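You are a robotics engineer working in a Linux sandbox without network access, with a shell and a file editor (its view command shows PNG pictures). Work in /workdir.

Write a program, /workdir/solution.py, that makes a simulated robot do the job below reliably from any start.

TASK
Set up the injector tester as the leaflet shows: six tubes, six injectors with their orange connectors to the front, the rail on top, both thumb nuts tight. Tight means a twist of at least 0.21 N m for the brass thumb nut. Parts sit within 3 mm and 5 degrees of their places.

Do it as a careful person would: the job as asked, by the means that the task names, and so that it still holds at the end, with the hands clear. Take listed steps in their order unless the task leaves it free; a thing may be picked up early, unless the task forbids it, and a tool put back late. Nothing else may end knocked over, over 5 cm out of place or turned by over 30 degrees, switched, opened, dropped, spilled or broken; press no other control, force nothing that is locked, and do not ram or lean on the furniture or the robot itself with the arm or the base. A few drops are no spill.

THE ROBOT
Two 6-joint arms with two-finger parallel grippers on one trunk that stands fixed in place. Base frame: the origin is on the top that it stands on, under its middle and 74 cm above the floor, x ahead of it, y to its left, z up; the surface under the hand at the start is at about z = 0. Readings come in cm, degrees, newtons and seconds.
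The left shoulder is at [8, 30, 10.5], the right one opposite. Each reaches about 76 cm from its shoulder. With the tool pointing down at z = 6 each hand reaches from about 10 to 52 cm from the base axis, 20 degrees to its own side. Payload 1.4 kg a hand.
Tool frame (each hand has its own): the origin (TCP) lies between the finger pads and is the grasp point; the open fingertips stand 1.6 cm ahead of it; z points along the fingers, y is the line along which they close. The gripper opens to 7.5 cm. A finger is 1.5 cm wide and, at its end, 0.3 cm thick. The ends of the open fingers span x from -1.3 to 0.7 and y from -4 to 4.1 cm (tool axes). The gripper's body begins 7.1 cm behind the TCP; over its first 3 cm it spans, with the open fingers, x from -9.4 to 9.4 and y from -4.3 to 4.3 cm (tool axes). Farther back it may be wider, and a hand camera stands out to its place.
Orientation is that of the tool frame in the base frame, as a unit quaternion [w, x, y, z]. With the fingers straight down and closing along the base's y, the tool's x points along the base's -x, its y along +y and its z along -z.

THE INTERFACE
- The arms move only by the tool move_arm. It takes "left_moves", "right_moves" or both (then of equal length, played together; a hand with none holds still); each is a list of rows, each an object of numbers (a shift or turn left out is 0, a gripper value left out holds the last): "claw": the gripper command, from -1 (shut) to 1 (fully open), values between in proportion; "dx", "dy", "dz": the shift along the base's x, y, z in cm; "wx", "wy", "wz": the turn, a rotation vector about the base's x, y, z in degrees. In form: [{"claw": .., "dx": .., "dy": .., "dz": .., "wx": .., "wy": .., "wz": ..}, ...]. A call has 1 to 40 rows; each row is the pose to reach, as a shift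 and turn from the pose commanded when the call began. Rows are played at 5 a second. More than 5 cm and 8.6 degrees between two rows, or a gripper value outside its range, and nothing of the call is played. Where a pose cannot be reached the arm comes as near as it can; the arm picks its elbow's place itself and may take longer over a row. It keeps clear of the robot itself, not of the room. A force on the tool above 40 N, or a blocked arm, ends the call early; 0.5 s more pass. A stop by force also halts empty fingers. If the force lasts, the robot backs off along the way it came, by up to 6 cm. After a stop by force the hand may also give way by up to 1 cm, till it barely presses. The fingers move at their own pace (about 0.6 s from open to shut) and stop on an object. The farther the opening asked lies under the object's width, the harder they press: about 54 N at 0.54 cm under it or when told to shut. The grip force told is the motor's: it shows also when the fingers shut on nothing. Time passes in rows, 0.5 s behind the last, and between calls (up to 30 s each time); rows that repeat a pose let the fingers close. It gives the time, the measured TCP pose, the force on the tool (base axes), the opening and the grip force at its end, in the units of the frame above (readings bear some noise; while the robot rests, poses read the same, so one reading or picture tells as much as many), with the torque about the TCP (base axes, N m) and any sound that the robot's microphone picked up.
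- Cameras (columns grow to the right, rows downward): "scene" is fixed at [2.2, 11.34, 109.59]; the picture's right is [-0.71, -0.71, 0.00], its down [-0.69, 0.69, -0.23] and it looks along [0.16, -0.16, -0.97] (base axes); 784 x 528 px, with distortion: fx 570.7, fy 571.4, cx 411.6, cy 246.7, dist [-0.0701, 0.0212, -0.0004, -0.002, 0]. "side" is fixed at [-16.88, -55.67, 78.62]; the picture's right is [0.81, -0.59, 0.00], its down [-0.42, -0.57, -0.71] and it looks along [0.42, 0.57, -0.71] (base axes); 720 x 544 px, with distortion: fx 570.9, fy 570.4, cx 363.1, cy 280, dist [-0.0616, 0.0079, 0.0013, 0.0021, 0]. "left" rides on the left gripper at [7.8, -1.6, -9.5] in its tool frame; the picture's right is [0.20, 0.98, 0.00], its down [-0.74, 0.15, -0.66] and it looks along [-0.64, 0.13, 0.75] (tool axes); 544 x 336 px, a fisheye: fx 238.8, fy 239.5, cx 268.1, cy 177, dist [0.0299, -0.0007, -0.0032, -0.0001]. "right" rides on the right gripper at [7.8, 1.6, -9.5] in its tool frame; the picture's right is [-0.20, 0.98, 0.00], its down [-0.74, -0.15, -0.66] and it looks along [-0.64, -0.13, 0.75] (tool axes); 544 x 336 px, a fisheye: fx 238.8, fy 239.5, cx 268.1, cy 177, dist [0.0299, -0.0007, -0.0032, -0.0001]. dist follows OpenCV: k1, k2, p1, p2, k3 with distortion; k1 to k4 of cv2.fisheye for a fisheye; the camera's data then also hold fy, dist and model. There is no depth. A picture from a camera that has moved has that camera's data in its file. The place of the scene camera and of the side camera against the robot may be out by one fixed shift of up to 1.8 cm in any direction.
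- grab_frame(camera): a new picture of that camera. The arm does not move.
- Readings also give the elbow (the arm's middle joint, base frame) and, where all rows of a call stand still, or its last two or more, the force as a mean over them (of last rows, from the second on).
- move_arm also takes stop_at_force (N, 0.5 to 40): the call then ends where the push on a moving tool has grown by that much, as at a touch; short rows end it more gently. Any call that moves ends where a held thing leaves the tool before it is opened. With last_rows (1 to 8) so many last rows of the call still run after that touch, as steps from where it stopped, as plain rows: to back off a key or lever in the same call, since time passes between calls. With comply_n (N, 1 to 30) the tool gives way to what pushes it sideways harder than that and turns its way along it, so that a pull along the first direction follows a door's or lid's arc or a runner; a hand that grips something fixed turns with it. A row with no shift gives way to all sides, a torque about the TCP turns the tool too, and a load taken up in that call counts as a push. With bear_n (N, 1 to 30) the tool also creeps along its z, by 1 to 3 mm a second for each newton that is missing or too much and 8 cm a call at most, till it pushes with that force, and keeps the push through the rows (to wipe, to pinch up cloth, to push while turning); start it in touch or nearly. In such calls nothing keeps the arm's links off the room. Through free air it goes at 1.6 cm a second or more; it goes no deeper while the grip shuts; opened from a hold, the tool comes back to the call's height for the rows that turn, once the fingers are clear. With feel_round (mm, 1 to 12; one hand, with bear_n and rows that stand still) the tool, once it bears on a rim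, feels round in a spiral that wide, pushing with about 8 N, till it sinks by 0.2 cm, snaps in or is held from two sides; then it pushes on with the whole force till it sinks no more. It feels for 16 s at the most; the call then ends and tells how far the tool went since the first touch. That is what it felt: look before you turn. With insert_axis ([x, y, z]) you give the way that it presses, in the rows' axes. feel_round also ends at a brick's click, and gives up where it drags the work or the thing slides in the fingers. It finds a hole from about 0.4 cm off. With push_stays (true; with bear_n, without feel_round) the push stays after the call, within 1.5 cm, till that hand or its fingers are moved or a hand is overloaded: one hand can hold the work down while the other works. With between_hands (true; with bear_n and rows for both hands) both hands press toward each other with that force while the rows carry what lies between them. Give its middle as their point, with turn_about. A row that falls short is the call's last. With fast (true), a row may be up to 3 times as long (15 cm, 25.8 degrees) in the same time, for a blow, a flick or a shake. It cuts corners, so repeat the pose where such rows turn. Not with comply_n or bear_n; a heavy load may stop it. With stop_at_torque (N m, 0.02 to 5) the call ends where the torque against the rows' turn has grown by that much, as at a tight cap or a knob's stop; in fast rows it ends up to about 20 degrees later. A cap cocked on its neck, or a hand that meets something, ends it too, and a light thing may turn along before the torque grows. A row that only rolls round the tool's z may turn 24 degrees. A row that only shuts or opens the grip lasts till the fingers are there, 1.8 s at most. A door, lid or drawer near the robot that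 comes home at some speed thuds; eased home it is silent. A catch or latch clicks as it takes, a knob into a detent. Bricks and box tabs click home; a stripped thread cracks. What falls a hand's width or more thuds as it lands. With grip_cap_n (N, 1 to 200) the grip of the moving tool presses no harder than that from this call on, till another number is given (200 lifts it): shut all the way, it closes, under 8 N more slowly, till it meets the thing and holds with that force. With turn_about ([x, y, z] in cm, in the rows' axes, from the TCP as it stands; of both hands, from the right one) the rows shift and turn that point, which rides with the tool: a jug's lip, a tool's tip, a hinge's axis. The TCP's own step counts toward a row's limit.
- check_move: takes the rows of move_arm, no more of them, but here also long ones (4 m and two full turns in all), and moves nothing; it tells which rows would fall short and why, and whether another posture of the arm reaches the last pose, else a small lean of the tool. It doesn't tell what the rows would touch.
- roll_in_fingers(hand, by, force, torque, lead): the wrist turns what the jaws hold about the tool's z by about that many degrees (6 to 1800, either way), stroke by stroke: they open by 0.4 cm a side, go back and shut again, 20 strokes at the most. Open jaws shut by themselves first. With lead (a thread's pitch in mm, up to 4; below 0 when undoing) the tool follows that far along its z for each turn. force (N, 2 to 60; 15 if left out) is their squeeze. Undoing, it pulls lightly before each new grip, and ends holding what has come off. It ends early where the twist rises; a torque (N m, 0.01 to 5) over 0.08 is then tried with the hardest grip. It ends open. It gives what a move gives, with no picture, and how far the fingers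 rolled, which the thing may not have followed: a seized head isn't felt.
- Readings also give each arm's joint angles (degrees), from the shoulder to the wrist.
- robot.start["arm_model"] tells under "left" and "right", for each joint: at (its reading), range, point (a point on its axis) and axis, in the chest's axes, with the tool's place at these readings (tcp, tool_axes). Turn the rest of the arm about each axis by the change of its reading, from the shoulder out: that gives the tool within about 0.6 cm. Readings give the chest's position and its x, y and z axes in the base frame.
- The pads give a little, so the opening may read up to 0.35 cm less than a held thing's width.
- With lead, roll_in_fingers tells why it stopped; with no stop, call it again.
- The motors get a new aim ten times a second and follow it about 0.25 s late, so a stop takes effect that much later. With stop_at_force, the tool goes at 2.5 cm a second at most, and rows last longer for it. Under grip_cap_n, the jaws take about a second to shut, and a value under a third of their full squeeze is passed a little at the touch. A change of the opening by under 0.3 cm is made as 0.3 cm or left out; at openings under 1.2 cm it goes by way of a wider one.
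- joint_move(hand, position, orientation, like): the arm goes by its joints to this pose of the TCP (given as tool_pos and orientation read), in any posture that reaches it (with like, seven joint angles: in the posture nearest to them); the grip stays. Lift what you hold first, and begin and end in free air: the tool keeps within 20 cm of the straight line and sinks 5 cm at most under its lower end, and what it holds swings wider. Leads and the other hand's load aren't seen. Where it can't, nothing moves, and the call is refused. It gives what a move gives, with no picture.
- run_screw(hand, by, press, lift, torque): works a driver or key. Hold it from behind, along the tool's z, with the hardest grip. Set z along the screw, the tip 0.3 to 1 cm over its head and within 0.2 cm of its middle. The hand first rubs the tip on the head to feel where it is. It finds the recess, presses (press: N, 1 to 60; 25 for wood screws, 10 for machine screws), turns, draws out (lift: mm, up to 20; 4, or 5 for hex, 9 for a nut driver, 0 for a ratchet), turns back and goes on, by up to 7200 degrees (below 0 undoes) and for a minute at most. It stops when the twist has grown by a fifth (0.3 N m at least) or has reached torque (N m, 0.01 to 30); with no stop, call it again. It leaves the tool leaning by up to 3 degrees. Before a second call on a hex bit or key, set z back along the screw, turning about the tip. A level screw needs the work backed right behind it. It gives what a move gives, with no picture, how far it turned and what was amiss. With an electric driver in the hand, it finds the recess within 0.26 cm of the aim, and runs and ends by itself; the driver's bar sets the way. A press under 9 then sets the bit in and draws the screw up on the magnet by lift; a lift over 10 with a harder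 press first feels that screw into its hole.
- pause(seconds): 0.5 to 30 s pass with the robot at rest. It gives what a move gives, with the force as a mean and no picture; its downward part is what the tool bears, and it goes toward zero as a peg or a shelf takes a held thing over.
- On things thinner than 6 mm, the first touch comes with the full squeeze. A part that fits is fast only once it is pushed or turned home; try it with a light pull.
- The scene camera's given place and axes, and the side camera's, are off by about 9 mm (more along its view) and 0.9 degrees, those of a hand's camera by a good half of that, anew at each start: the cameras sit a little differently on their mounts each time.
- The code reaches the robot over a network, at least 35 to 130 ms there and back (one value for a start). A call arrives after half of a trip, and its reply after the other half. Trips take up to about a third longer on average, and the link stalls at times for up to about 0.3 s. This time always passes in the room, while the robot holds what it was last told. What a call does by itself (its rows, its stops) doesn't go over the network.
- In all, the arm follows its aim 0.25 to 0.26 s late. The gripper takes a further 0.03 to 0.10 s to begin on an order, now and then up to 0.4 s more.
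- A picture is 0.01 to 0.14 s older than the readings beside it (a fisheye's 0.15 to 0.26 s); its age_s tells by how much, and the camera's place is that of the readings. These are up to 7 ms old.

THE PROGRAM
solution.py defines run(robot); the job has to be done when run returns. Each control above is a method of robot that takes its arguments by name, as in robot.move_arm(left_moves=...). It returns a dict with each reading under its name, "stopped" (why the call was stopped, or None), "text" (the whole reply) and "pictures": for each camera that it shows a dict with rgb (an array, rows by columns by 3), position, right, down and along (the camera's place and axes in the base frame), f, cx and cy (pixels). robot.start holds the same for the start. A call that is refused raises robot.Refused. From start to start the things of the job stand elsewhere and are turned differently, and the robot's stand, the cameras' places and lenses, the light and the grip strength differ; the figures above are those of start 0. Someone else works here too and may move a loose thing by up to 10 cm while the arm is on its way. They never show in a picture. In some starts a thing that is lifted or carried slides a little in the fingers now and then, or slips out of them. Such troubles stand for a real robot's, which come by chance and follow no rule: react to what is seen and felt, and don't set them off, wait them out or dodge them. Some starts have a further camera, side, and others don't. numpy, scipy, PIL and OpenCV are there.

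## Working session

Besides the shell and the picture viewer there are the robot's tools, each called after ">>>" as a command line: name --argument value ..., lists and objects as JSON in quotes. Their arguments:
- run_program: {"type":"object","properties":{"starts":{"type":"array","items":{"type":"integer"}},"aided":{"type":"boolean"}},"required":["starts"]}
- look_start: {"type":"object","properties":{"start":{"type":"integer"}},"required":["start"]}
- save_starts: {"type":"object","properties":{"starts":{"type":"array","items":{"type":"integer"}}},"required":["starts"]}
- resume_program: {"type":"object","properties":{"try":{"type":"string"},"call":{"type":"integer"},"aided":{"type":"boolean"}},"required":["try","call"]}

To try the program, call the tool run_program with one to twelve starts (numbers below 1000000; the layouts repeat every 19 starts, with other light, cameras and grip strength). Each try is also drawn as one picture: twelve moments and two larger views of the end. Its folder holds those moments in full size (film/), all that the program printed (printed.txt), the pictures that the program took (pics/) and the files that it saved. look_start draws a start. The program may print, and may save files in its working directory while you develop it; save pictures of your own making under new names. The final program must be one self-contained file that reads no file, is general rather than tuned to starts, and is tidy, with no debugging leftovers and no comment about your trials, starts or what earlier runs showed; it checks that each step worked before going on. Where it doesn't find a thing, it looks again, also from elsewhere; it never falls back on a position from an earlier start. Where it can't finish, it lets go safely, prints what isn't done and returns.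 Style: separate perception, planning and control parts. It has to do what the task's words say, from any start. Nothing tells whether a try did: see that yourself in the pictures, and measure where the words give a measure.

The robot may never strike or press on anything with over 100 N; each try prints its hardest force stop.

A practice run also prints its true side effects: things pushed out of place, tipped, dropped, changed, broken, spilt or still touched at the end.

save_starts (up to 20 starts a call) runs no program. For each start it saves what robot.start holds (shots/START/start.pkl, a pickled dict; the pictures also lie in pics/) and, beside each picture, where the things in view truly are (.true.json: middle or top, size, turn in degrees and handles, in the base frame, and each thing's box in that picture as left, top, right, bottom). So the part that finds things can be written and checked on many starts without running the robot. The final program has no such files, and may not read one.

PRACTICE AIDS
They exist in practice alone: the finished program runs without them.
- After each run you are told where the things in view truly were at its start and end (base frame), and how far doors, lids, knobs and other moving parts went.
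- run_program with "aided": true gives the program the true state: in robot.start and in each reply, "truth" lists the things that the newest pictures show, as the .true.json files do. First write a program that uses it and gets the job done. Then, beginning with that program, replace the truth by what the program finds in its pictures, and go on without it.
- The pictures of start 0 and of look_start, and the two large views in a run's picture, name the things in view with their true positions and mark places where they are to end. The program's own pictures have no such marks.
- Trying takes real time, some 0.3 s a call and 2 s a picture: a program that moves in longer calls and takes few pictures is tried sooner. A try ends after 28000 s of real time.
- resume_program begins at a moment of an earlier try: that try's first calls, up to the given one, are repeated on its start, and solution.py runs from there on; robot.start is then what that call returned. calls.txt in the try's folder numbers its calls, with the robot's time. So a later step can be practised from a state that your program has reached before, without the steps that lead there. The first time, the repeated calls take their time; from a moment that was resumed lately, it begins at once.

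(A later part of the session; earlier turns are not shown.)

```bash
cd /workdir; cat dev/src/00*.py dev/src/10*.py dev/src/20*.py dev/src/25*.py dev/src/26*.py
```

```text
"""Sets up the injector tester: six tubes, six injectors, the rail and two thumb nuts.

The file has four parts:
  geometry    rigid poses, the arms' kinematics and the shapes of the things
  perception  finding things in pictures, and calibrating the arms against the stand
  planning    choice of arm, grasp and free paths
  control     moving the arms, and the steps of the job with their checks

Lengths are in cm, forces in N, and angles in radians unless a name says otherwise.
A pose is a 4 x 4 matrix; a twist is a shift and a rotation vector in a pose's own axes.
"""
import functools
import itertools

import cv2
import numpy as np
from scipy.linalg import block_diag
from scipy.spatial.distance import cdist
from scipy.spatial.transform import Rotation

DEG = np.pi / 180
HANDS = ("left", "right")
SIDE = {"left": 1, "right": -1}
UP = np.array([0.0, 0.0, 1.0])


# ======================================================================================
# Geometry: poses
# ======================================================================================

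def rot_x(a):
    c, s = np.cos(a), np.sin(a)
    return np.array([[1, 0, 0], [0, c, -s], [0, s, c]])


def rot_y(a):
    c, s = np.cos(a), np.sin(a)
    return np.array([[c, 0, s], [0, 1, 0], [-s, 0, c]])


def rot_z(a):
    c, s = np.cos(a), np.sin(a)
    return np.array([[c, -s, 0], [s, c, 0], [0, 0, 1]])


def make_pose(position=(0, 0, 0), rotation=None):
    pose = np.eye(4)
    pose[:3, 3] = position
    if rotation is not None:
        pose[:3, :3] = rotation
    return pose


def inverse(pose):
    back = pose[:3, :3].T
    return make_pose(-back @ pose[:3, 3], back)


def transform(pose, points):
    return np.asarray(points, float) @ pose[:3, :3].T + pose[:3, 3]


def shifted(pose, shift):
    return make_pose(pose[:3, 3] + shift, pose[:3, :3])


def from_twist(twist):
    return make_pose(twist[:3], cv2.Rodrigues(np.array(twist[3:], float))[0])


def twist_between(start, end):
    step = inverse(start) @ end
    return np.r_[step[:3, 3], Rotation.from_matrix(step[:3, :3]).as_rotvec()]


def adjoint(pose):
    """Turns a twist in a pose's own axes into the same motion in the axes that the pose is given in."""
    turn = pose[:3, :3]
    return np.block([[turn, np.cross(pose[:3, 3], turn.T).T], [np.zeros((3, 3)), turn]])


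def unit(vectors):
    return vectors / (np.linalg.norm(vectors, axis=-1, keepdims=True) + 1e-12)


def wrap(angle):
    return (angle + np.pi) % (2 * np.pi) - np.pi


def yaw_of(pose):
    return np.arctan2(pose[1, 0] - pose[0, 1], pose[0, 0] + pose[1, 1])


def tilt_of(pose):
    return np.arccos(np.clip(pose[2, 2], -1, 1))


def spread(shift, turn_deg):
    """Covariance of a twist from standard deviations (one for all axes, or one for each)."""
    return np.diag(np.r_[np.ones(3) * shift, np.ones(3) * turn_deg * DEG] ** 2 + 1e-10)


# ======================================================================================
# Geometry: kinematics
# ======================================================================================

JOINT_RANGE = DEG * np.array([[-148, 173], [-88, 118], [26, 175], [-88, 88], [2, 178], [-118, 118]])
SHOULDER_OUT = 2.0
UPPER_ARM = 26.4
FOREARM = np.array([24.5, 0.0, 6.0])
WRIST_DROP = 7.4
WRIST_TO_TCP = np.array([4.4, 0.0, 16.63])
TOOL_DOWN = np.diag([-1.0, 1.0, -1.0])


def arm_base(hand):
    return np.array([6.0, 30.0 * SIDE[hand], 10.5])


def arm_chain(hand, joints):
    """Points on the six joint axes, the axes, and the tool's pose."""
    side = SIDE[hand]
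    turn = rot_z(-side * joints[0])
    across = turn[:, 1]
    shoulder = arm_base(hand) + SHOULDER_OUT * turn[:, 0]
    turn = turn @ rot_y(joints[1])
    elbow = shoulder + UPPER_ARM * turn[:, 2]
    turn = turn @ rot_y(joints[2] - np.pi / 2)
    knuckle = elbow + turn @ FOREARM
    turn = turn @ rot_y(joints[3] - np.pi / 2)
    wrist = knuckle - WRIST_DROP * turn[:, 2]
    swing = side * turn[:, 0]
    turn = turn @ rot_x(side * (joints[4] - np.pi / 2)) @ rot_z(side * joints[5])
    points = np.array([arm_base(hand), shoulder, elbow, knuckle, wrist, wrist])
    axes = np.array([-side * UP, across, across, across, swing, side * turn[:, 2]])
    turn = turn @ TOOL_DOWN
    return points, axes, make_pose(wrist + turn @ WRIST_TO_TCP, turn)


def solve_joints(hand, tool):
    """Joint angles of the ideal arm for a tool pose, or None if it is out of reach."""
    side = SIDE[hand]
    wrist = transform(tool, -WRIST_TO_TCP) - arm_base(hand)
    heading = np.arctan2(wrist[1], wrist[0])
    m = rot_z(-heading) @ tool[:3, :3] @ TOOL_DOWN
    swing = np.arcsin(np.clip(-m[1, 2], -1, 1))
    pitch = np.arctan2(m[0, 2], m[2, 2])
    roll = np.arctan2(m[1, 0], m[1, 1])
    out = np.hypot(wrist[0], wrist[1]) - SHOULDER_OUT + WRIST_DROP * np.sin(pitch)
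    up = wrist[2] + WRIST_DROP * np.cos(pitch)
    span, fore = np.hypot(out, up), np.hypot(FOREARM[0], FOREARM[2])
    if not 5 < span < UPPER_ARM + fore:
        return None
    lift = np.arctan2(out, up) - np.arccos((UPPER_ARM**2 + span**2 - fore**2) / (2 * UPPER_ARM * span))
    bend = (np.arccos((span**2 - UPPER_ARM**2 - fore**2) / (2 * UPPER_ARM * fore))
            + np.arctan2(FOREARM[2], FOREARM[0]))
    return np.array([-side * heading, lift, bend, pitch - lift - bend + np.pi,
                     np.pi / 2 + side * swing, side * roll])


def joint_slack(joints):
    """Degrees that the joints have left; below 0 if one is past its end or there are no such joints."""
    if joints is None:
        return -90.0
    return min((joints - JOINT_RANGE[:, 0]).min(), (JOINT_RANGE[:, 1] - joints).min()) / DEG


def camera_mount(hand):
    """Design pose of a hand's camera in its tool frame."""
    side = SIDE[hand]
    along = unit(np.array([-0.643, 0.133 * side, 0.7545]))
    right = unit(np.array([0.202 * side, 0.979, 0.0]))
    down = unit(np.cross(along, right))
    return make_pose([7.785, -1.614 * side, -9.505], np.c_[np.cross(down, along), down, along])


# ======================================================================================
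# Geometry: shapes
# ======================================================================================

class Solid:
    """A convex solid lofted between two polygons. With a paint, its outline can be sought."""

    def __init__(self, lower, upper, paint=None, step=0.3):
        lower, upper = np.array(lower, float), np.array(upper, float)
        self.corners = np.vstack([lower, upper])
        self.centre = self.corners.mean(0)
        self.radius = np.linalg.norm(self.corners - self.centre, axis=1).max()
        self.paint = paint
        n = len(lower)
        lower_next, upper_next = np.roll(lower, -1, 0), np.roll(upper, -1, 0)
        normals = unit(np.vstack([np.cross(upper_next - lower, upper - lower_next),
                                  np.cross(lower, lower_next).sum(0),
                                  np.cross(upper, upper_next).sum(0)]))
        middles = np.vstack([(lower + upper + lower_next + upper_next) / 4, lower.mean(0), upper.mean(0)])
        self.normals = normals * np.sign(np.sum(normals * (middles - self.centre), 1))[:, None]
        self.offsets = np.sum(self.normals * middles, 1)
        points, tangents, faces = [], [], []
        for i in range(n):
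            for a, b, other in ((lower[i], lower_next[i], n), (upper[i], upper_next[i], n + 1),
                                (lower[i], upper[i], (i - 1) % n)):
                count = max(1, round(np.linalg.norm(b - a) / step))
                points += [a + (b - a) * (k + 0.5) / count for k in range(count)]
                tangents += [unit(b - a)] * count
                faces += [(i, other)] * count
        self.points, self.tangents, self.faces = np.array(points), np.array(tangents), np.array(faces)

    def outline(self, eye):
        """Points of the silhouette seen from eye, its directions, and directions that lead outside."""
        facing = (self.normals @ eye > self.offsets)[self.faces]
        rim = facing[:, 0] != facing[:, 1]
        points, tangents = self.points[rim], self.tangents[rim]
        outward = unit(np.cross(tangents, points - eye))
        return points, tangents, outward * np.sign(np.sum(outward * (points - self.centre), 1))[:, None]

    def hides(self, eye, points, margin):
        """Which points the solid, grown by margin, hides from eye."""
        rays = points - eye
        along = np.clip(rays @ (self.centre - eye) / np.sum(rays * rays, 1), 0, 1)
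        hidden = np.linalg.norm(eye + along[:, None] * rays - self.centre, axis=1) < self.radius + margin
        if hidden.any():
            room = self.offsets + margin - self.normals @ eye
            rate = rays[hidden] @ self.normals.T + 1e-12
            cut = room / rate
            hidden[hidden] = np.where(rate < 0, cut, 0).max(1) < np.where(rate > 0, cut, 1).min(1, initial=1)
        return hidden

    def distance(self, points):
        """About how far points lie outside the solid."""
        return (points @ self.normals.T - self.offsets).max(1)


class Ring:
    """The rim of a hole in a face that looks along +z; its far side shows lower by depth."""

    def __init__(self, centre, radius, paint, depth=0.0, count=24):
        angles = np.arange(count) * 2 * np.pi / count
        self.outward = np.c_[np.cos(angles), np.sin(angles), np.zeros(count)]
        self.points = centre + radius * self.outward
        self.points = np.vstack([self.points, self.points - depth * UP])
        self.outward = np.vstack([self.outward, self.outward])
        self.paint = paint

    def outline(self, eye):
        to_eye = unit(eye - self.points)
        near = np.sum(to_eye * self.outward, 1) > 0
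        seen = (to_eye[:, 2] > 0.2) & (near == (np.arange(len(near)) < len(near) // 2))
        return self.points[seen], np.cross(UP, self.outward[seen]), self.outward[seen]


class Band(Ring):
    """A painted band round a shaft."""

    def __init__(self, radius, z0, z1, paint):
        super().__init__(z1 * UP, radius, paint, z1 - z0, 28)

    def outline(self, eye):
        seen = np.sum(unit(eye - self.points) * self.outward, 1) > 0.25
        seen &= np.linalg.norm(eye - self.points, axis=1) < 30
        across = np.outer(np.repeat([1, -1], len(seen) // 2), UP)
        return self.points[seen], np.cross(UP, self.outward[seen]), across[seen]


class Graduation(Ring):
    """A thin dark line round a glass, which shows only from near and from the side."""

    def __init__(self, height, radius):
        super().__init__(height * UP, radius, "line", count=20)

    def outline(self, eye):
        to_eye = eye - self.points
        seen = (np.linalg.norm(to_eye, axis=1) < 24) & (np.abs(np.sum(unit(to_eye) * self.outward, 1)) > 0.3)
        seen[len(seen) // 2:] &= np.sum(to_eye * self.outward, 1)[len(seen) // 2:] > 0
        return self.points[seen], np.cross(UP, self.outward[seen]), self.outward[seen]


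def rectangle(x0, x1, y0, y1, z):
    return np.array([[x0, y0, z], [x1, y0, z], [x1, y1, z], [x0, y1, z]], float)


def block(half_x, half_y, z0, z1, paint=None, step=0.5):
    return Solid(rectangle(-half_x, half_x, -half_y, half_y, z0),
                 rectangle(-half_x, half_x, -half_y, half_y, z1), paint, step)


def drum(radius, z0, z1, paint=None, y=0.0, top_radius=None, sides=24, step=0.25):
    angles = np.arange(sides) * 2 * np.pi / sides
    circle = 1.004 * np.c_[np.cos(angles), np.sin(angles), np.zeros(sides)]
    return Solid(radius * circle + [0, y, z0], (top_radius or radius) * circle + [0, y, z1], paint, step)


@functools.lru_cache(maxsize=None)
def surface_points(shape):
    """Points spread over a shape's surface, more densely on small solids and on edges."""
    clouds = []
    for solid in shape:
        if isinstance(solid, Solid):
            spacing = np.clip(solid.radius / 9, 0.9, 2.5)
            low, high = solid.corners.min(0), solid.corners.max(0)
            grid = np.stack(np.meshgrid(*[np.linspace(a, b, int((b - a) / spacing) + 2)
                                          for a, b in zip(low, high)]), -1).reshape(-1, 3)
            heights = grid @ solid.normals.T - solid.offsets
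            grid -= heights.max(1)[:, None] * solid.normals[heights.argmax(1)]
            clouds += [solid.corners, solid.points,
                       grid[(np.abs(heights.max(1)) < 0.6 * spacing) & (solid.distance(grid) < 0.02)]]
    points = np.vstack(clouds)
    return points[np.unique(np.floor(points / 0.8), axis=0, return_index=True)[1]]


class Body:
    """A shape (a tuple of solids and rings) at a pose, with the covariance of that pose."""

    def __init__(self, shape, pose, cov=None):
        self.shape, self.pose, self.cov = shape, pose, cov

    @property
    def position(self):
        return self.pose[:3, 3]

    @property
    def solids(self):
        return [piece for piece in self.shape if isinstance(piece, Solid)]

    @property
    def surface(self):
        return transform(self.pose, surface_points(self.shape))

    def distance(self, points):
        local = transform(inverse(self.pose), points)
        return np.min([solid.distance(local) for solid in self.solids], axis=0)


FINGER_SECTIONS = np.array([
    [[-0.52, 0.01, 1.58], [0.59, 0.01, 1.59], [0.63, 0.28, 1.60], [-0.45, 0.28, 1.60]],
    [[-2.44, 0.05, -0.63], [0.71, 0.04, -0.83], [0.67, 0.75, -1.17], [-2.80, 0.71, -1.00]],
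    [[-6.53, 0.35, -5.17], [0.55, 0.33, -5.25], [0.65, 2.53, -5.38], [-6.50, 2.54, -5.20]]])


@functools.lru_cache(maxsize=None)
def gripper_shape(hand, width):
    """The fingers at an opening, their slide and the gripper's body, in the tool frame."""
    side, half, shape = SIDE[hand], width / 2, []
    for way, root in ((side, -6.87), (-side, -6.15)):
        sections = np.array([*FINGER_SECTIONS, FINGER_SECTIONS[2] * [1, 1, 0] + [0, 0, root]])
        sections = (sections + [0, half, 0]) * [1, way, 1]
        shape += [Solid(a, b, "black", 0.2) for a, b in zip(sections, sections[1:])]
    slide = [rectangle(-1, 0.75, side * (half - 3.54), side * (half + 1), z) for z in (-6.39, -7.2)]
    housing = [rectangle(-9.4, 0.75, -max(half + 2, 4.6), max(half + 2, 4.6), z) for z in (-6.8, -11)]
    return (*shape, Solid(*slide, "black"), Solid(*housing))


def row_of_balls(start, end, radius, count):
    return np.c_[np.linspace(start, end, count), np.full(count, radius)]


HAND_BALLS = {hand: np.vstack([row_of_balls([-4.4, 0, -11], [-4.4, 0, -19], 3.8, 4),
                               row_of_balls([0, 0, -14.5], [7, -1.5 * SIDE[hand], -13], 1.8, 4),
                               [8.5, -1.75 * SIDE[hand], -10.6, 2.3]]) for hand in HANDS}
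MAST_BALLS = np.vstack([[0, 0, 2, 6.5], row_of_balls([0, 0, 7], [-12, 0, 50], 3.5, 12)])


def arm_balls(hand, joints, tool):
    """Balls (x, y, z, radius) that cover an arm: those of its foot and upper arm, and those beyond."""
    (base, shoulder, elbow, knuckle, wrist, _), axes, _ = arm_chain(hand, joints)
    motor = wrist + 6.5 * SIDE[hand] * axes[4]
    on_hand = HAND_BALLS[hand]
    return (np.vstack([row_of_balls(base * [1, 1, 0], base, 4.5, 4), row_of_balls(shoulder, elbow, 4.0, 9)]),
            np.vstack([row_of_balls((elbow + knuckle) / 2, knuckle, 4.0, 4), row_of_balls(knuckle, motor, 4.3, 3),
                       np.c_[transform(tool, on_hand[:, :3]), on_hand[:, 3]]]))


# The stand's frame lies under its middle on the bench; x points to its back, y along it to the left.
HOLE_Y = 4.6 * (2.5 - np.arange(6))
STUD_Y = (15.2, -15.2)
FLOOR_Z = 2.0
PLATE_Z = 6.7
STUD_TOP = 20.5

STAND = (block(4.99, 19.5, 0.05, 0.37, "slate"), block(3.89, 16.93, 0.41, 1.98, "blue"),
         block(2.7, 17.02, 2.63, 2.66, "steel"), block(2.71, 17.0, PLATE_Z - 0.03, PLATE_Z, "steel"),
         *[drum(0.38, PLATE_Z, STUD_TOP, "any", y, sides=12, step=0.25) for y in STUD_Y],
         *[Ring([0, y, z], 1.57, "any", 0.18) for y in HOLE_Y for z in (2.63, 6.66)])


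# A part's frame lies in the middle of its foot, and is turned like the stand's once it is in place.
def connector():
    slant = make_pose([0, 0, 3.574], rot_y(0.378 - np.pi / 2))
    half = np.array([[0.546, -0.61], [0.546, 0.61], [0.417, 0.74], [-0.417, 0.74]])
    faces = [np.c_[np.vstack([half, -half]), np.full(8, z)] for z in (0.5, 2.414)]
    return Solid(*[transform(slant, face) for face in faces], "orange", 0.2)


TUBE = (drum(1.49, 0, 8.2, "glass"), drum(1.5, 8.2, 10, "white"), Ring([0, 0, 9.96], 0.725, "any", 0.06),
        *[Graduation(z, 1.5) for z in np.arange(1.22, 8, 1.56)])
INJECTOR = (drum(0.49, 0, 0.22, "any", top_radius=0.69), drum(0.69, 0.22, 1.6, "any"), Band(0.7, 0.59, 0.82, "green"),
            drum(0.93, 1.6, 3.2, "any"), drum(0.94, 3.2, 4.79, "black"),
            drum(0.94, 4.79, 5.39, "black", top_radius=0.54), drum(0.54, 5.39, 5.9, "black"),
            drum(0.69, 5.9, 6.59, "black"), drum(0.69, 6.59, 6.8, "black", top_radius=0.52), connector())
RAIL = (block(1.27, 16.74, 0.03, 2.54, "red", 0.35), drum(0.7, 2.54, 3.1), drum(0.55, 3.1, 3.6, "brass", sides=12),
        drum(0.57, 3.6, 4.1, "brass", top_radius=0.3, sides=12),
        *[Ring([0, y, 2.54], 0.42, "shade", count=16) for y in STUD_Y])
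NUT = (drum(0.89, 0, 0.88, "brass"), drum(1.39, 0.88, 1.75, "brass"), drum(1.39, 1.75, 1.9, "brass", top_radius=1.22),
       Ring([0, 0, 1.87], 0.4, "shade", count=12))
HOLDER = (block(5.75, 7.5, 0, 2.2, "white"),)
LEAFLET = (Solid(rectangle(0, 0.4, -21, 21, 0), rectangle(15.1, 15.5, -21, 21, 26.5), "white", 1.0),
           Solid(rectangle(1, 19.3, -12, 12, 0), rectangle(12, 12.4, -12, 12, 20), None, 2.0))
```

```bash
cd /workdir; cat dev/src/30*.py dev/src/40*.py dev/src/50*.py dev/src/55*.py
```

```text
# ======================================================================================
# Perception: pictures
# ======================================================================================

WOOD = np.array([0.72, 0.61, 0.47], np.float32)


def ramp(value, zero, one):
    return np.clip((value - zero) / (one - zero), 0, 1)


def likeness(colours, paint):
    """How much colours (balanced on the bench's wood) look like a paint, from 0 to 1."""
    r, g, b = colours[..., 0], colours[..., 1], colours[..., 2]
    light = (r + g + b) / 3
    warm = (r - b) / (r + b + 0.04)
    ruddy = (r - g) / (r + g + 0.04)
    if paint == "black":
        return ramp(light, 0.45, 0.27) * ramp(warm, 0.42, 0.25)
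    if paint == "slate":
        return ramp(warm, 0.16, 0.05)
    if paint == "blue":
        return ramp(warm, -0.07, -0.2)
    if paint == "green":
        return ramp(ruddy, -0.02, -0.12) * ramp(g - b, 0, 0.05)
    if paint == "steel":
        return ramp(np.abs(warm - 0.03), 0.15, 0.08) * ramp(light, 0.22, 0.35)
    if paint == "white":
        return ramp(np.abs(warm - 0.02), 0.16, 0.08) * ramp(light, 0.35, 0.55)
    if paint == "glass":
        return ramp(warm, 0.195, 0.14) * ramp(light, 0.2, 0.3)
    if paint == "red":
        return ramp(ruddy, 0.2, 0.42)
    if paint == "orange":
        return ramp(ruddy, 0.13, 0.22) * ramp(ruddy, 0.58, 0.46) * ramp(warm, 0.3, 0.48)
    if paint == "brass":
        return ramp((g - b) / (g + b + 0.04), 0.2, 0.38) * ramp(ruddy, 0.36, 0.26)
    raise ValueError(paint)


class Picture:
    """One camera picture with its lens model."""

    def __init__(self, data):
        axes = np.array([data["right"], data["down"], data["along"]], float).T
        self.pose = make_pose(data["position"], Rotation.from_matrix(axes).as_matrix())
        self.focal = np.array([data["f"], data.get("fy", data["f"])], float)
        self.middle = np.array([data["cx"], data["cy"]], float)
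        self.dist = np.array(data.get("dist", np.zeros(5)), float)
        self.fisheye = data.get("model") == "fisheye"
        self.raw = cv2.GaussianBlur(np.asarray(data["rgb"], np.float32) / 255, (0, 0), 0.6)
        self.colours = self.raw
        self.open = np.ones(self.raw.shape[:2], np.uint8)

    def project(self, points):
        """Pixels of points that are given in the camera's frame."""
        k = self.dist
        if self.fisheye:
            r = np.hypot(points[..., 0], points[..., 1]) + 1e-9
            t = np.arctan2(r, points[..., 2])
            s = np.minimum(t * t, 2.0)
            flat = points[..., :2] * (t * (1 + s * (k[0] + s * (k[1] + s * (k[2] + s * k[3])))) / r)[..., None]
        else:
            depth = np.maximum(points[..., 2], 1e-3)
            x, y = points[..., 0] / depth, points[..., 1] / depth
            s = x * x + y * y
            scale = 1 + s * (k[0] + s * (k[1] + s * k[4]))
            flat = np.stack([x * scale + 2 * k[2] * x * y + k[3] * (s + 2 * x * x),
                             y * scale + k[2] * (s + 2 * y * y) + 2 * k[3] * x * y], -1)
        return flat * self.focal + self.middle

    def pixels(self, points):
        """Pixels of points that are given in the base frame."""
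        return self.project(transform(inverse(self.pose), points))

    def shows(self, pixels, border=4):
        rows, columns = self.raw.shape[:2]
        inside = np.all((pixels > border) & (pixels < np.array([columns, rows]) - 1 - border), -1)
        if self.fisheye:
            inside &= np.linalg.norm(pixels - [columns / 2, rows / 2], axis=-1) < columns / 2 - 6 - border
        cells = np.clip(pixels, 0, [columns - 1, rows - 1]).astype(int)
        return inside & (self.open[cells[..., 1], cells[..., 0]] > 0)

    def cover(self, balls):
        """Leave out the part of the picture that some balls (x, y, z, radius) hide."""
        for ball, local in zip(balls, transform(inverse(self.pose), balls[:, :3])):
            if local[2] > max(ball[3], 0.4 * np.hypot(local[0], local[1])):
                radius = ball[3] * self.focal[0] / (np.linalg.norm(local) if self.fisheye else local[2])
                cv2.circle(self.open, self.project(local).astype(int).tolist(), int(radius), 0, -1)

    def sample(self, pixels, image=None):
        """Colours at a two-dimensional array of pixels."""
        pixels = pixels.astype(np.float32)
        return cv2.remap(self.colours if image is None else image, pixels[..., 0], pixels[..., 1],
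                         cv2.INTER_LINEAR, borderMode=cv2.BORDER_REPLICATE)

    def balance(self, middle_y, fallback=None):
        """Scale the colours so that the bench has the colour WOOD. Returns the gains."""
        x, y = np.meshgrid(np.arange(8, 58, 1.0), middle_y + np.arange(-48, 48, 1.0))
        pixels = self.pixels(np.stack([x, y, 0 * x], -1))
        seen = self.sample(pixels, self.raw)[self.shows(pixels)]
        r, g, b = seen.T
        wood = seen[(r > 1.15 * b) & (r < 2.1 * b) & (r < 1.4 * g) & (g > 1.08 * b) & (g > 0.27)]
        gains = WOOD / np.median(wood, 0) if len(wood) > 150 else fallback
        if gains is not None:
            self.colours = self.raw * np.float32(gains)
        return gains


# ======================================================================================
# Perception: fitting shapes to their outlines in a picture
# ======================================================================================

def dip(inner, middle, outer):
    """By what share the middle colours are darker than those on both sides."""
    inner, middle, outer = inner.sum(-1), middle.sum(-1), outer.sum(-1)
    return np.maximum(0, 1 - middle / ((inner + outer) / 2 - np.abs(inner - outer) / 4 + 0.02))


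class Outline:
    """The visible outline of some bodies in a picture, and how it moves with a frame that carries them."""

    def __init__(self, picture, bodies, screens, frame):
        eye = picture.pose[:3, 3]
        chunks, paints, owners = [np.zeros((0, 9))], [], []
        for index, body in enumerate(bodies):
            local_eye = transform(inverse(body.pose), eye)
            for piece in body.shape:
                if piece.paint is None:
                    continue
                points, tangents, outward = piece.outline(local_eye)
                keep = np.ones(len(points), bool)
                before = points + (0.06 if isinstance(piece, Solid) else 1.0) * unit(local_eye - points)
                beyond = local_eye + 3 * (points + 0.05 * outward - local_eye)
                for solid in body.solids:
                    if solid is not piece and solid.paint != "glass" and keep.any():
                        tested = beyond if solid.paint == piece.paint else before
                        keep[keep] = ~solid.hides(local_eye, tested[keep], -0.01)
                turn = body.pose[:3, :3].T
                chunks.append(np.c_[transform(body.pose, points), tangents @ turn, outward @ turn][keep])
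                paints += [piece.paint] * keep.sum()
                owners += [index] * keep.sum()
        table, paints, owners = np.vstack(chunks), np.array(paints, str), np.array(owners, int)
        keep = picture.shows(picture.pixels(table[:, :3]))
        for index, body in enumerate(list(bodies) + list(screens)):
            back = inverse(body.pose)
            tested = np.flatnonzero(keep & (owners != index))
            local_eye, local = transform(back, eye), transform(back, table[tested, :3])
            local += 0.3 * unit(local_eye - local)
            for solid in body.solids:
                keep[tested[solid.hides(local_eye, local, 0.1)]] = False
        self.share = keep.sum() / max(1, len(keep))
        points, tangents, outward = table[keep, :3], table[keep, 3:6], table[keep, 6:]
        self.picture, self.paints, self.owners, self.points = picture, paints[keep], owners[keep], points
        self.pixels = picture.pixels(points)
        slopes = np.stack([picture.pixels(points + 1e-3 * axis) - self.pixels for axis in np.eye(3)], -1) / 1e-3
        normals = unit(np.einsum("nij,nj->ni", slopes, tangents))[:, ::-1] * [1, -1]
        self.normals = normals * np.sign(np.einsum("ni,nij,nj->n", normals, slopes, outward))[:, None]
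        slopes = slopes @ frame[:3, :3]
        levers = transform(inverse(frame), points)
        self.motion = np.concatenate([slopes, np.cross(levers[:, None, :], slopes)], -1)

    def __len__(self):
        return len(self.pixels)

    def _contrast(self, inner, middle, outer):
        """How well the colours across the outline (a row for each point) suit its paints."""
        change = np.linalg.norm(inner - outer, axis=-1)
        score = ramp(change, 0.02, 0.2)
        for paint in set(self.paints):
            rows = self.paints == paint
            if paint == "any":
                score[rows] *= 0.5
            elif paint == "glass":
                score[rows] = 0.5 * ramp(change[rows], 0.015, 0.1)
            elif paint == "line":
                score[rows] = 0.6 * ramp(dip(inner[rows], middle[rows], outer[rows]), 0.01, 0.15)
            elif paint == "shade":
                score[rows] = ramp(inner[rows].sum(-1) / (outer[rows].sum(-1) + 0.02), 0.95, 0.6)
            else:
                least = 0.3 * likeness(inner[rows], "glass") if paint == "white" else 0
                score[rows] = np.sqrt(score[rows]) * np.maximum(
                    likeness(inner[rows], paint) - likeness(outer[rows], paint), least)
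        return score

    def scores(self, twists, depth):
        """Mean contrast of the outline when the frame moves by each of the twists."""
        pixels = self.pixels[:, None] + (self.motion @ twists.T).transpose(0, 2, 1)
        across = depth * self.normals[:, None]
        return self._contrast(*[self.picture.sample(pixels + k * across) for k in (-1, 0, 1)]).mean(0)

    def edges(self, reach):
        """For each point: how many pixels outward the edge lies, and how clear it is."""
        steps = np.arange(-reach - 2.5, reach + 2.6, 0.5)
        lines = self.pixels[:, None] + steps[:, None] * self.normals[:, None]
        along = self.normals[:, None, ::-1] * [1, -1]
        colours = sum(self.picture.sample(lines + k * along) for k in (-1, 0, 1)) / 3
        slope = np.where((self.paints == "line")[:, None], dip(colours[:, 1:-7], colours[:, 4:-4], colours[:, 7:-1]),
                         np.linalg.norm(colours[:, 5:-3] - colours[:, 3:-5], axis=-1))
        before, peak, after = slope[:, :-2], slope[:, 1:-1], slope[:, 2:]
        clear = self._contrast(colours[:, 1:-9], colours[:, 5:-5], colours[:, 9:-1])
        clear *= (peak >= before) & (peak > after)
        steps = steps[5:-5]
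        best = np.arange(len(self)), np.argmax(clear * np.sqrt(peak) * np.exp(-(steps / reach) ** 2), 1)
        fine = 0.25 * (after[best] - before[best]) / (2 * peak[best] - before[best] - after[best] + 1e-9)
        return steps[best[1]] + np.clip(fine, -0.5, 0.5), clear[best]

    def search(self, cov, rounds=4, count=700):
        """The twist within cov that lays the outline best on the picture."""
        random = np.random.default_rng(0)
        mean, root, precision = np.zeros(6), 1.3 * np.linalg.cholesky(cov), np.linalg.inv(cov)
        for _ in range(rounds):
            twists = mean + random.normal(size=(count, 6)) @ root.T
            twists[0] = mean
            blur = np.median(np.linalg.norm(self.motion @ root, axis=(1, 2)))
            scores = self.scores(twists, np.clip(0.3 * blur, 2, 5))
            scores *= np.exp(-0.01 * np.sum(twists @ precision * twists, 1))
            best = twists[np.argsort(-scores)[:count // 25]]
            mean = best[0]
            root = np.linalg.cholesky(np.cov(best.T) + 0.03 * root @ root.T)
        return mean


class Match:
    """The result of a fit: the frame's pose and what the picture told about it.

    count points of the outline, a share of all, lie open to the camera; quality is how many of these lie on edges.
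    """

    def __init__(self, pose, precision, information, quality, outline):
        self.pose, self.information, self.quality = pose, information, quality
        self.cov = np.linalg.inv(precision + information)
        self.count, self.share = len(outline), outline.share


EDGE_NOISE = 1.5


def fit_outline(picture, bodies, screens, frame, cov, search=True):
    """Move a frame, and the bodies with it, within cov until their outlines lie on the picture's edges."""
    precision = np.linalg.inv(cov)
    twist = np.zeros(6)

    def outline_at(twist):
        moved = frame @ from_twist(twist)
        carry = moved @ inverse(frame)
        return Outline(picture, [Body(b.shape, carry @ b.pose) for b in bodies], screens, moved)

    outline = outline_at(twist)
    if search and len(outline) >= 8:
        twist = outline.search(cov)
    for reach in (5, 3, 2):
        outline = outline_at(twist)
        if len(outline) < 8:
            return Match(frame, precision, np.zeros((6, 6)), 0.0, outline)
        offsets, clear = outline.edges(reach)
        rates = np.einsum("ni,nij->nj", outline.normals, outline.motion)
        step = np.zeros(6)
        for width in reach * np.array([0.8, 0.5, 0.35, 0.35]):
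            weights = clear / (1 + ((offsets - rates @ step) / width) ** 2) / EDGE_NOISE**2
            information = rates.T * weights @ rates
            step = np.linalg.solve(information + precision, rates.T @ (weights * offsets) - precision @ twist)
        twist = twist_between(np.eye(4), from_twist(twist) @ from_twist(step))
    quality = np.mean((np.abs(offsets - rates @ step) < 1.2) & (clear > 0.15))
    return Match(frame @ from_twist(twist), precision, information, quality, outline)


# ======================================================================================
# Perception: calibration of the arms against the stand
# ======================================================================================

def gravity_torques(points, axes, tool):
    """About how hard the arm's own weight turns each joint, in N m."""
    centres = np.vstack([(points[1:4] + points[2:5]) / 2, transform(tool, [[-4.4, 0, -14], [-4, 0, -8.5]])])
    weights = -0.0981 * np.array([1.3, 1.0, 0.5, 0.4, 0.7])
    levers = centres[None] - points[:, None]
    moments = (levers[..., 1] * axes[:, None, 0] - levers[..., 0] * axes[:, None, 1]) * weights
    return np.triu(moments, -1).sum(1)


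class Calibration:
    """Where the stand is, and where each tool truly is for given joint readings.

    The unknowns are the stand's x, y and yaw and, for each arm, the joints' offsets, their
    sag under load, a small twist of the tool and a shift of the whole arm. Every sighting
    of the stand refines them.
    """

    SAG = DEG * np.array([0, 0.055, 0.13, 0.27, 0.62, 0])
    HOME = DEG * np.array([0, 25, 71, 84, 90, 0])
    TOOL_NOISE = spread(0.06, 0.17)

    def __init__(self):
        self.restart(np.eye(4))

    def restart(self, stand):
        arm_mean = np.r_[np.zeros(6), self.SAG, -0.07, 0, -0.09, np.zeros(6)]
        self.prior = np.r_[stand[:2, 3], yaw_of(stand), arm_mean, arm_mean]
        self.cov = block_diag(np.diag([2, 2, 2 * DEG]) ** 2, *[self._arm_cov(hand) for hand in HANDS])
        self.values, self.precision = self.prior.copy(), np.linalg.inv(self.cov)
        self.sightings = []

    def _arm_cov(self, hand):
        """At home the fingertips are read nearly right, so the arm's shift makes up for its offsets there."""
        root = np.diag(np.r_[DEG * np.array([1, 1, 1.5, 3, 2.5, 3]), 0.35 * self.SAG + 1e-5,
                             0.06, 0.06, 0.1, 0.25 * DEG, 0.25 * DEG, 1e-5, 0.5, 0.5, 0.5])
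        points, axes, tool = arm_chain(hand, self.HOME)
        root[18:] -= np.cross(axes, tool[:3, 3] - points).T @ root[:6]
        return root @ root.T

    @property
    def stand(self):
        return make_pose([self.values[0], self.values[1], 0], rot_z(self.values[2]))

    @staticmethod
    def _columns(hand):
        first = 3 + 21 * HANDS.index(hand)
        return slice(first, first + 21)

    def _errors(self, hand):
        values = self.values[self._columns(hand)]
        return values[:6], values[6:12], values[12:18], values[18:]

    def _chain(self, hand, joints, torques=None):
        offsets, sag, twist, shift = self._errors(hand)
        if torques is None:
            torques = gravity_torques(*arm_chain(hand, joints))
        points, axes, tool = arm_chain(hand, joints + offsets + sag * torques)
        return points + shift, axes, shifted(tool @ from_twist(twist), shift)

    def tool(self, hand, joints):
        """The tool's true pose at these joint readings."""
        return self._chain(hand, joints)[2]

    def joints(self, hand, tool):
        """The joint readings at which the tool truly has this pose, or None."""
        offsets, sag, twist, shift = self._errors(hand)
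        true = solve_joints(hand, shifted(tool, -shift) @ inverse(from_twist(twist)))
        if true is None:
            return None
        return true - offsets - sag * gravity_torques(*arm_chain(hand, true - offsets))

    def _linearised(self, hand, joints, torques):
        """The tool's pose in the stand's frame, and its twist for each unknown."""
        points, axes, tool = self._chain(hand, joints, torques)
        by_joint = np.c_[np.cross(axes, tool[:3, 3] - points) @ tool[:3, :3], axes @ tool[:3, :3]].T
        rates = np.zeros((6, len(self.values)))
        rates[:, :3] = -adjoint(inverse(tool) @ self.stand)[:, [0, 1, 5]]
        rates[:, self._columns(hand)] = np.c_[by_joint, by_joint * torques, np.eye(6), np.eye(6, 3) @ tool[:3, :3].T]
        return inverse(self.stand) @ tool, rates

    def uncertainty(self, hand, joints):
        """Covariance of the tool's twist against the stand."""
        rates = self._linearised(hand, joints, gravity_torques(*arm_chain(hand, joints)))[1]
        return rates @ self.cov @ rates.T + self.TOOL_NOISE

    def add(self, hand, joints, tool_in_stand, information):
        """Take in where a picture showed the tool in the stand's frame."""
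        weight = np.linalg.inv(np.linalg.inv(information + 1e-3 * np.eye(6)) + self.TOOL_NOISE)
        self.sightings = [old for old in self.sightings if old[0] != hand or np.abs(old[1] - joints).max() > 4 * DEG]
        self.sightings.append((hand, joints, gravity_torques(*arm_chain(hand, joints)), tool_in_stand, weight))
        for robust in (False, True, True):
            normal, pull = self.precision.copy(), self.precision @ (self.prior - self.values)
            for hand, joints, torques, seen, weight in self.sightings:
                expected, rates = self._linearised(hand, joints, torques)
                miss = twist_between(expected, seen)
                weight = weight / (1 + robust * (miss @ weight @ miss) / 15)
                normal += rates.T @ weight @ rates
                pull += rates.T @ weight @ miss
            self.cov = np.linalg.inv(normal)
            self.values = self.values + self.cov @ pull


# ======================================================================================
# Perception: searching the whole bench
# ======================================================================================

def patch(xs, ys, z):
    return np.array([[x, y, z] for x in xs for y in ys], float)


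def circle(radius, z, count=8):
    return np.array([rot_z(2 * np.pi * k / count) @ [radius, 0, z] for k in range(count)])


def on_axis(*heights):
    return np.outer(heights, UP)


class Kind:
    """A kind of thing: its shape, spots of known paint on it, and the poses in which it may rest.

    Around the first group of spots, at the distance halo, that paint should not show.
    """

    def __init__(self, name, shape, spots, halo, rests, number=1):
        self.name, self.shape, self.spots, self.halo, self.rests, self.number = name, shape, spots, halo, rests, number
        self.middle = spots[0][1].mean(0)
        self.size = np.ptp(surface_points(shape), axis=0).max()


def turns(rest, step_deg, first_deg=-180, last_deg=179):
    return [make_pose(rotation=rot_z(DEG * yaw)) @ rest for yaw in range(first_deg, last_deg + 1, step_deg)]


def lying(height, roll_deg=0):
    return make_pose(height * UP, rot_y(np.pi / 2) @ rot_z(roll_deg * DEG))


UPRIGHT = np.eye(4)
STANDS = Kind("stand", STAND, [("slate", patch(np.linspace(-4.3, 4.3, 4), np.linspace(-18.8, 18.8, 10), 1)),
                               ("black", patch([-4.3, 4.3], np.linspace(-17, 17, 10), 1))], 2.0,
              turns(UPRIGHT, 3, -45, 45))
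LEAFLETS = Kind("leaflet", LEAFLET, [("white", np.vstack([patch([0.57 * z], np.linspace(-20.3, 20.3, 8), z)
                                                          for z in (1, 9, 17, 25)]))], 2.2, turns(UPRIGHT, 3, -30, 30))
HOLDERS = Kind("holder", HOLDER, [("white", patch([-5.2, 0, 5.2], np.linspace(-6.9, 6.9, 7), 2))], 3.0,
               turns(UPRIGHT, 6, -90, 89))
TUBES = Kind("tube", TUBE, [("white", np.vstack([circle(1.1, 9.8), circle(1.1, 8.8)])),
                            ("glass", on_axis(1, 2.5, 4, 5.5, 7))], 1.3, [UPRIGHT, *turns(lying(1.5), 10)], 6)
INJECTORS = Kind("injector", INJECTOR, [("orange", patch([-1.5, -2.0], [-0.3, 0.3], 4.4)),
                                        ("black", on_axis(5, 5.8, 6.4))], 1.4,
                 [*turns(make_pose(0.6 * UP), 12), *turns(lying(0.93, 83), 12), *turns(lying(0.93, -83), 12)], 6)
RAILS = Kind("rail", RAIL, [("red", patch([-0.6, 0.6], np.linspace(-16.2, 16.2, 12), 1.5))], 2.2,
             [*turns(UPRIGHT, 3, -90, 89), *turns(lying(1.29), 3)])
NUTS = Kind("thumb nut", NUT, [("brass", circle(0.9, 1.4))], 1.3,
            [UPRIGHT, make_pose(1.8 * UP, rot_x(np.pi)), *turns(lying(1.38), 30)], 2)


class TopView:
    """A picture redrawn as seen from straight above, in layers that are true to scale at their heights."""

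    CELL = 0.35
    UNSEEN = 0.45

    def __init__(self, picture, low, high):
        self.picture, self.layers = picture, {}
        self.places = np.stack(np.meshgrid(*map(np.arange, low, high, [self.CELL] * 2), indexing="ij"), -1)

    def layer(self, height, paint):
        if height not in self.layers:
            pixels = self.picture.pixels(np.dstack([self.places, np.full(self.places.shape[:2], height)]))
            self.layers[height] = self.picture.shows(pixels, 0), self.picture.sample(pixels)
        if (height, paint) not in self.layers:
            shown, colours = self.layers[height]
            self.layers[height, paint] = np.where(shown, likeness(colours, paint), self.UNSEEN).astype(np.float32)
        return self.layers[height, paint]

    def mean_at(self, points, paint):
        """For each cell, how much the points, counted from there, look like the paint."""
        size = self.places.shape[1::-1]
        shifts = [np.float32([[1, 0, -round(y / self.CELL)], [0, 1, -round(x / self.CELL)]]) for x, y, _ in points]
        return sum(cv2.warpAffine(self.layer(round(point[2]), paint), shift, size, flags=cv2.INTER_NEAREST)
                   for point, shift in zip(points, shifts)) / len(points)

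    def score(self, kind, pose):
        """For each cell, how much a thing at the pose, counted from there, suits the picture."""
        groups = [(paint, transform(pose, points)) for paint, points in kind.spots]
        paint, points = groups[0]
        halo = (points[:, None] + circle(kind.halo, 0, 12)).reshape(-1, 3)
        hull = cv2.convexHull(points[:, :2].astype(np.float32))
        halo = halo[[cv2.pointPolygonTest(hull, tuple(p[:2]), True) < -0.9 * kind.halo for p in halo]]
        halo = halo[np.linspace(0, len(halo) - 1, min(len(halo), 10 + len(points) // 2)).astype(int)]
        return np.prod([self.mean_at(p, c) ** (1 if p is points else 0.5) for c, p in groups]
                       + [1 - self.mean_at(halo, paint)], axis=0)

    def guesses(self, kind, rests, least):
        """For each place that looks like a thing of the kind, its likeliest poses there."""
        rests = [shifted(rest, -transform(rest, kind.middle) * [1, 1, 0]) for rest in rests]
        scores = np.array([self.score(kind, rest) for rest in rests])
        best = scores.max(0)
        for _ in range(2 * kind.number + 2):
            cell = np.unravel_index(best.argmax(), best.shape)
            if best[cell] < least:
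                return
            near = np.linalg.norm(self.places - self.places[cell], axis=-1) < 2 * kind.halo
            best[np.linalg.norm(self.places - self.places[cell], axis=-1) < (2.6 if kind.number > 1 else 8)] = 0
            local, poses = scores[:, near], {}
            for k in np.argsort(-local.max(1)):
                if local[k].max() > 0.6 * local.max():
                    poses.setdefault(tuple(rests[k][2].round(2)),
                                     shifted(rests[k], [*self.places[near][local[k].argmax()], 0]))
            yield list(poses.values())


def on_bench(pose, shift, turn_deg, rise=0.1, tilt_deg=0.3):
    """Covariance, in its own axes, of the pose of a thing that rests on the bench."""
    back = block_diag(pose[:3, :3].T, pose[:3, :3].T)
    return back @ spread(np.array([shift, shift, rise]), np.array([tilt_deg, tilt_deg, turn_deg])) @ back.T


def fit_body(picture, shape, pose, cov, screens=(), search=True):
    return fit_outline(picture, [Body(shape, pose)], screens, pose, cov, search)


def find(view, kind, screens, fallen=False, rise=0.1, least=0.3):
    """Matches for the things of a kind that a top view shows; with fallen, also for those that are not upright."""
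    rests = [rest for rest in kind.rests if fallen or tilt_of(rest) < 0.1]
    for poses in view.guesses(kind, rests, least):
        matches = [fit_body(view.picture, kind.shape, pose, on_bench(pose, 0.35, 60 / kind.size, rise), screens)
                   for pose in poses]
        yield max(matches, key=lambda match: match.quality)
```

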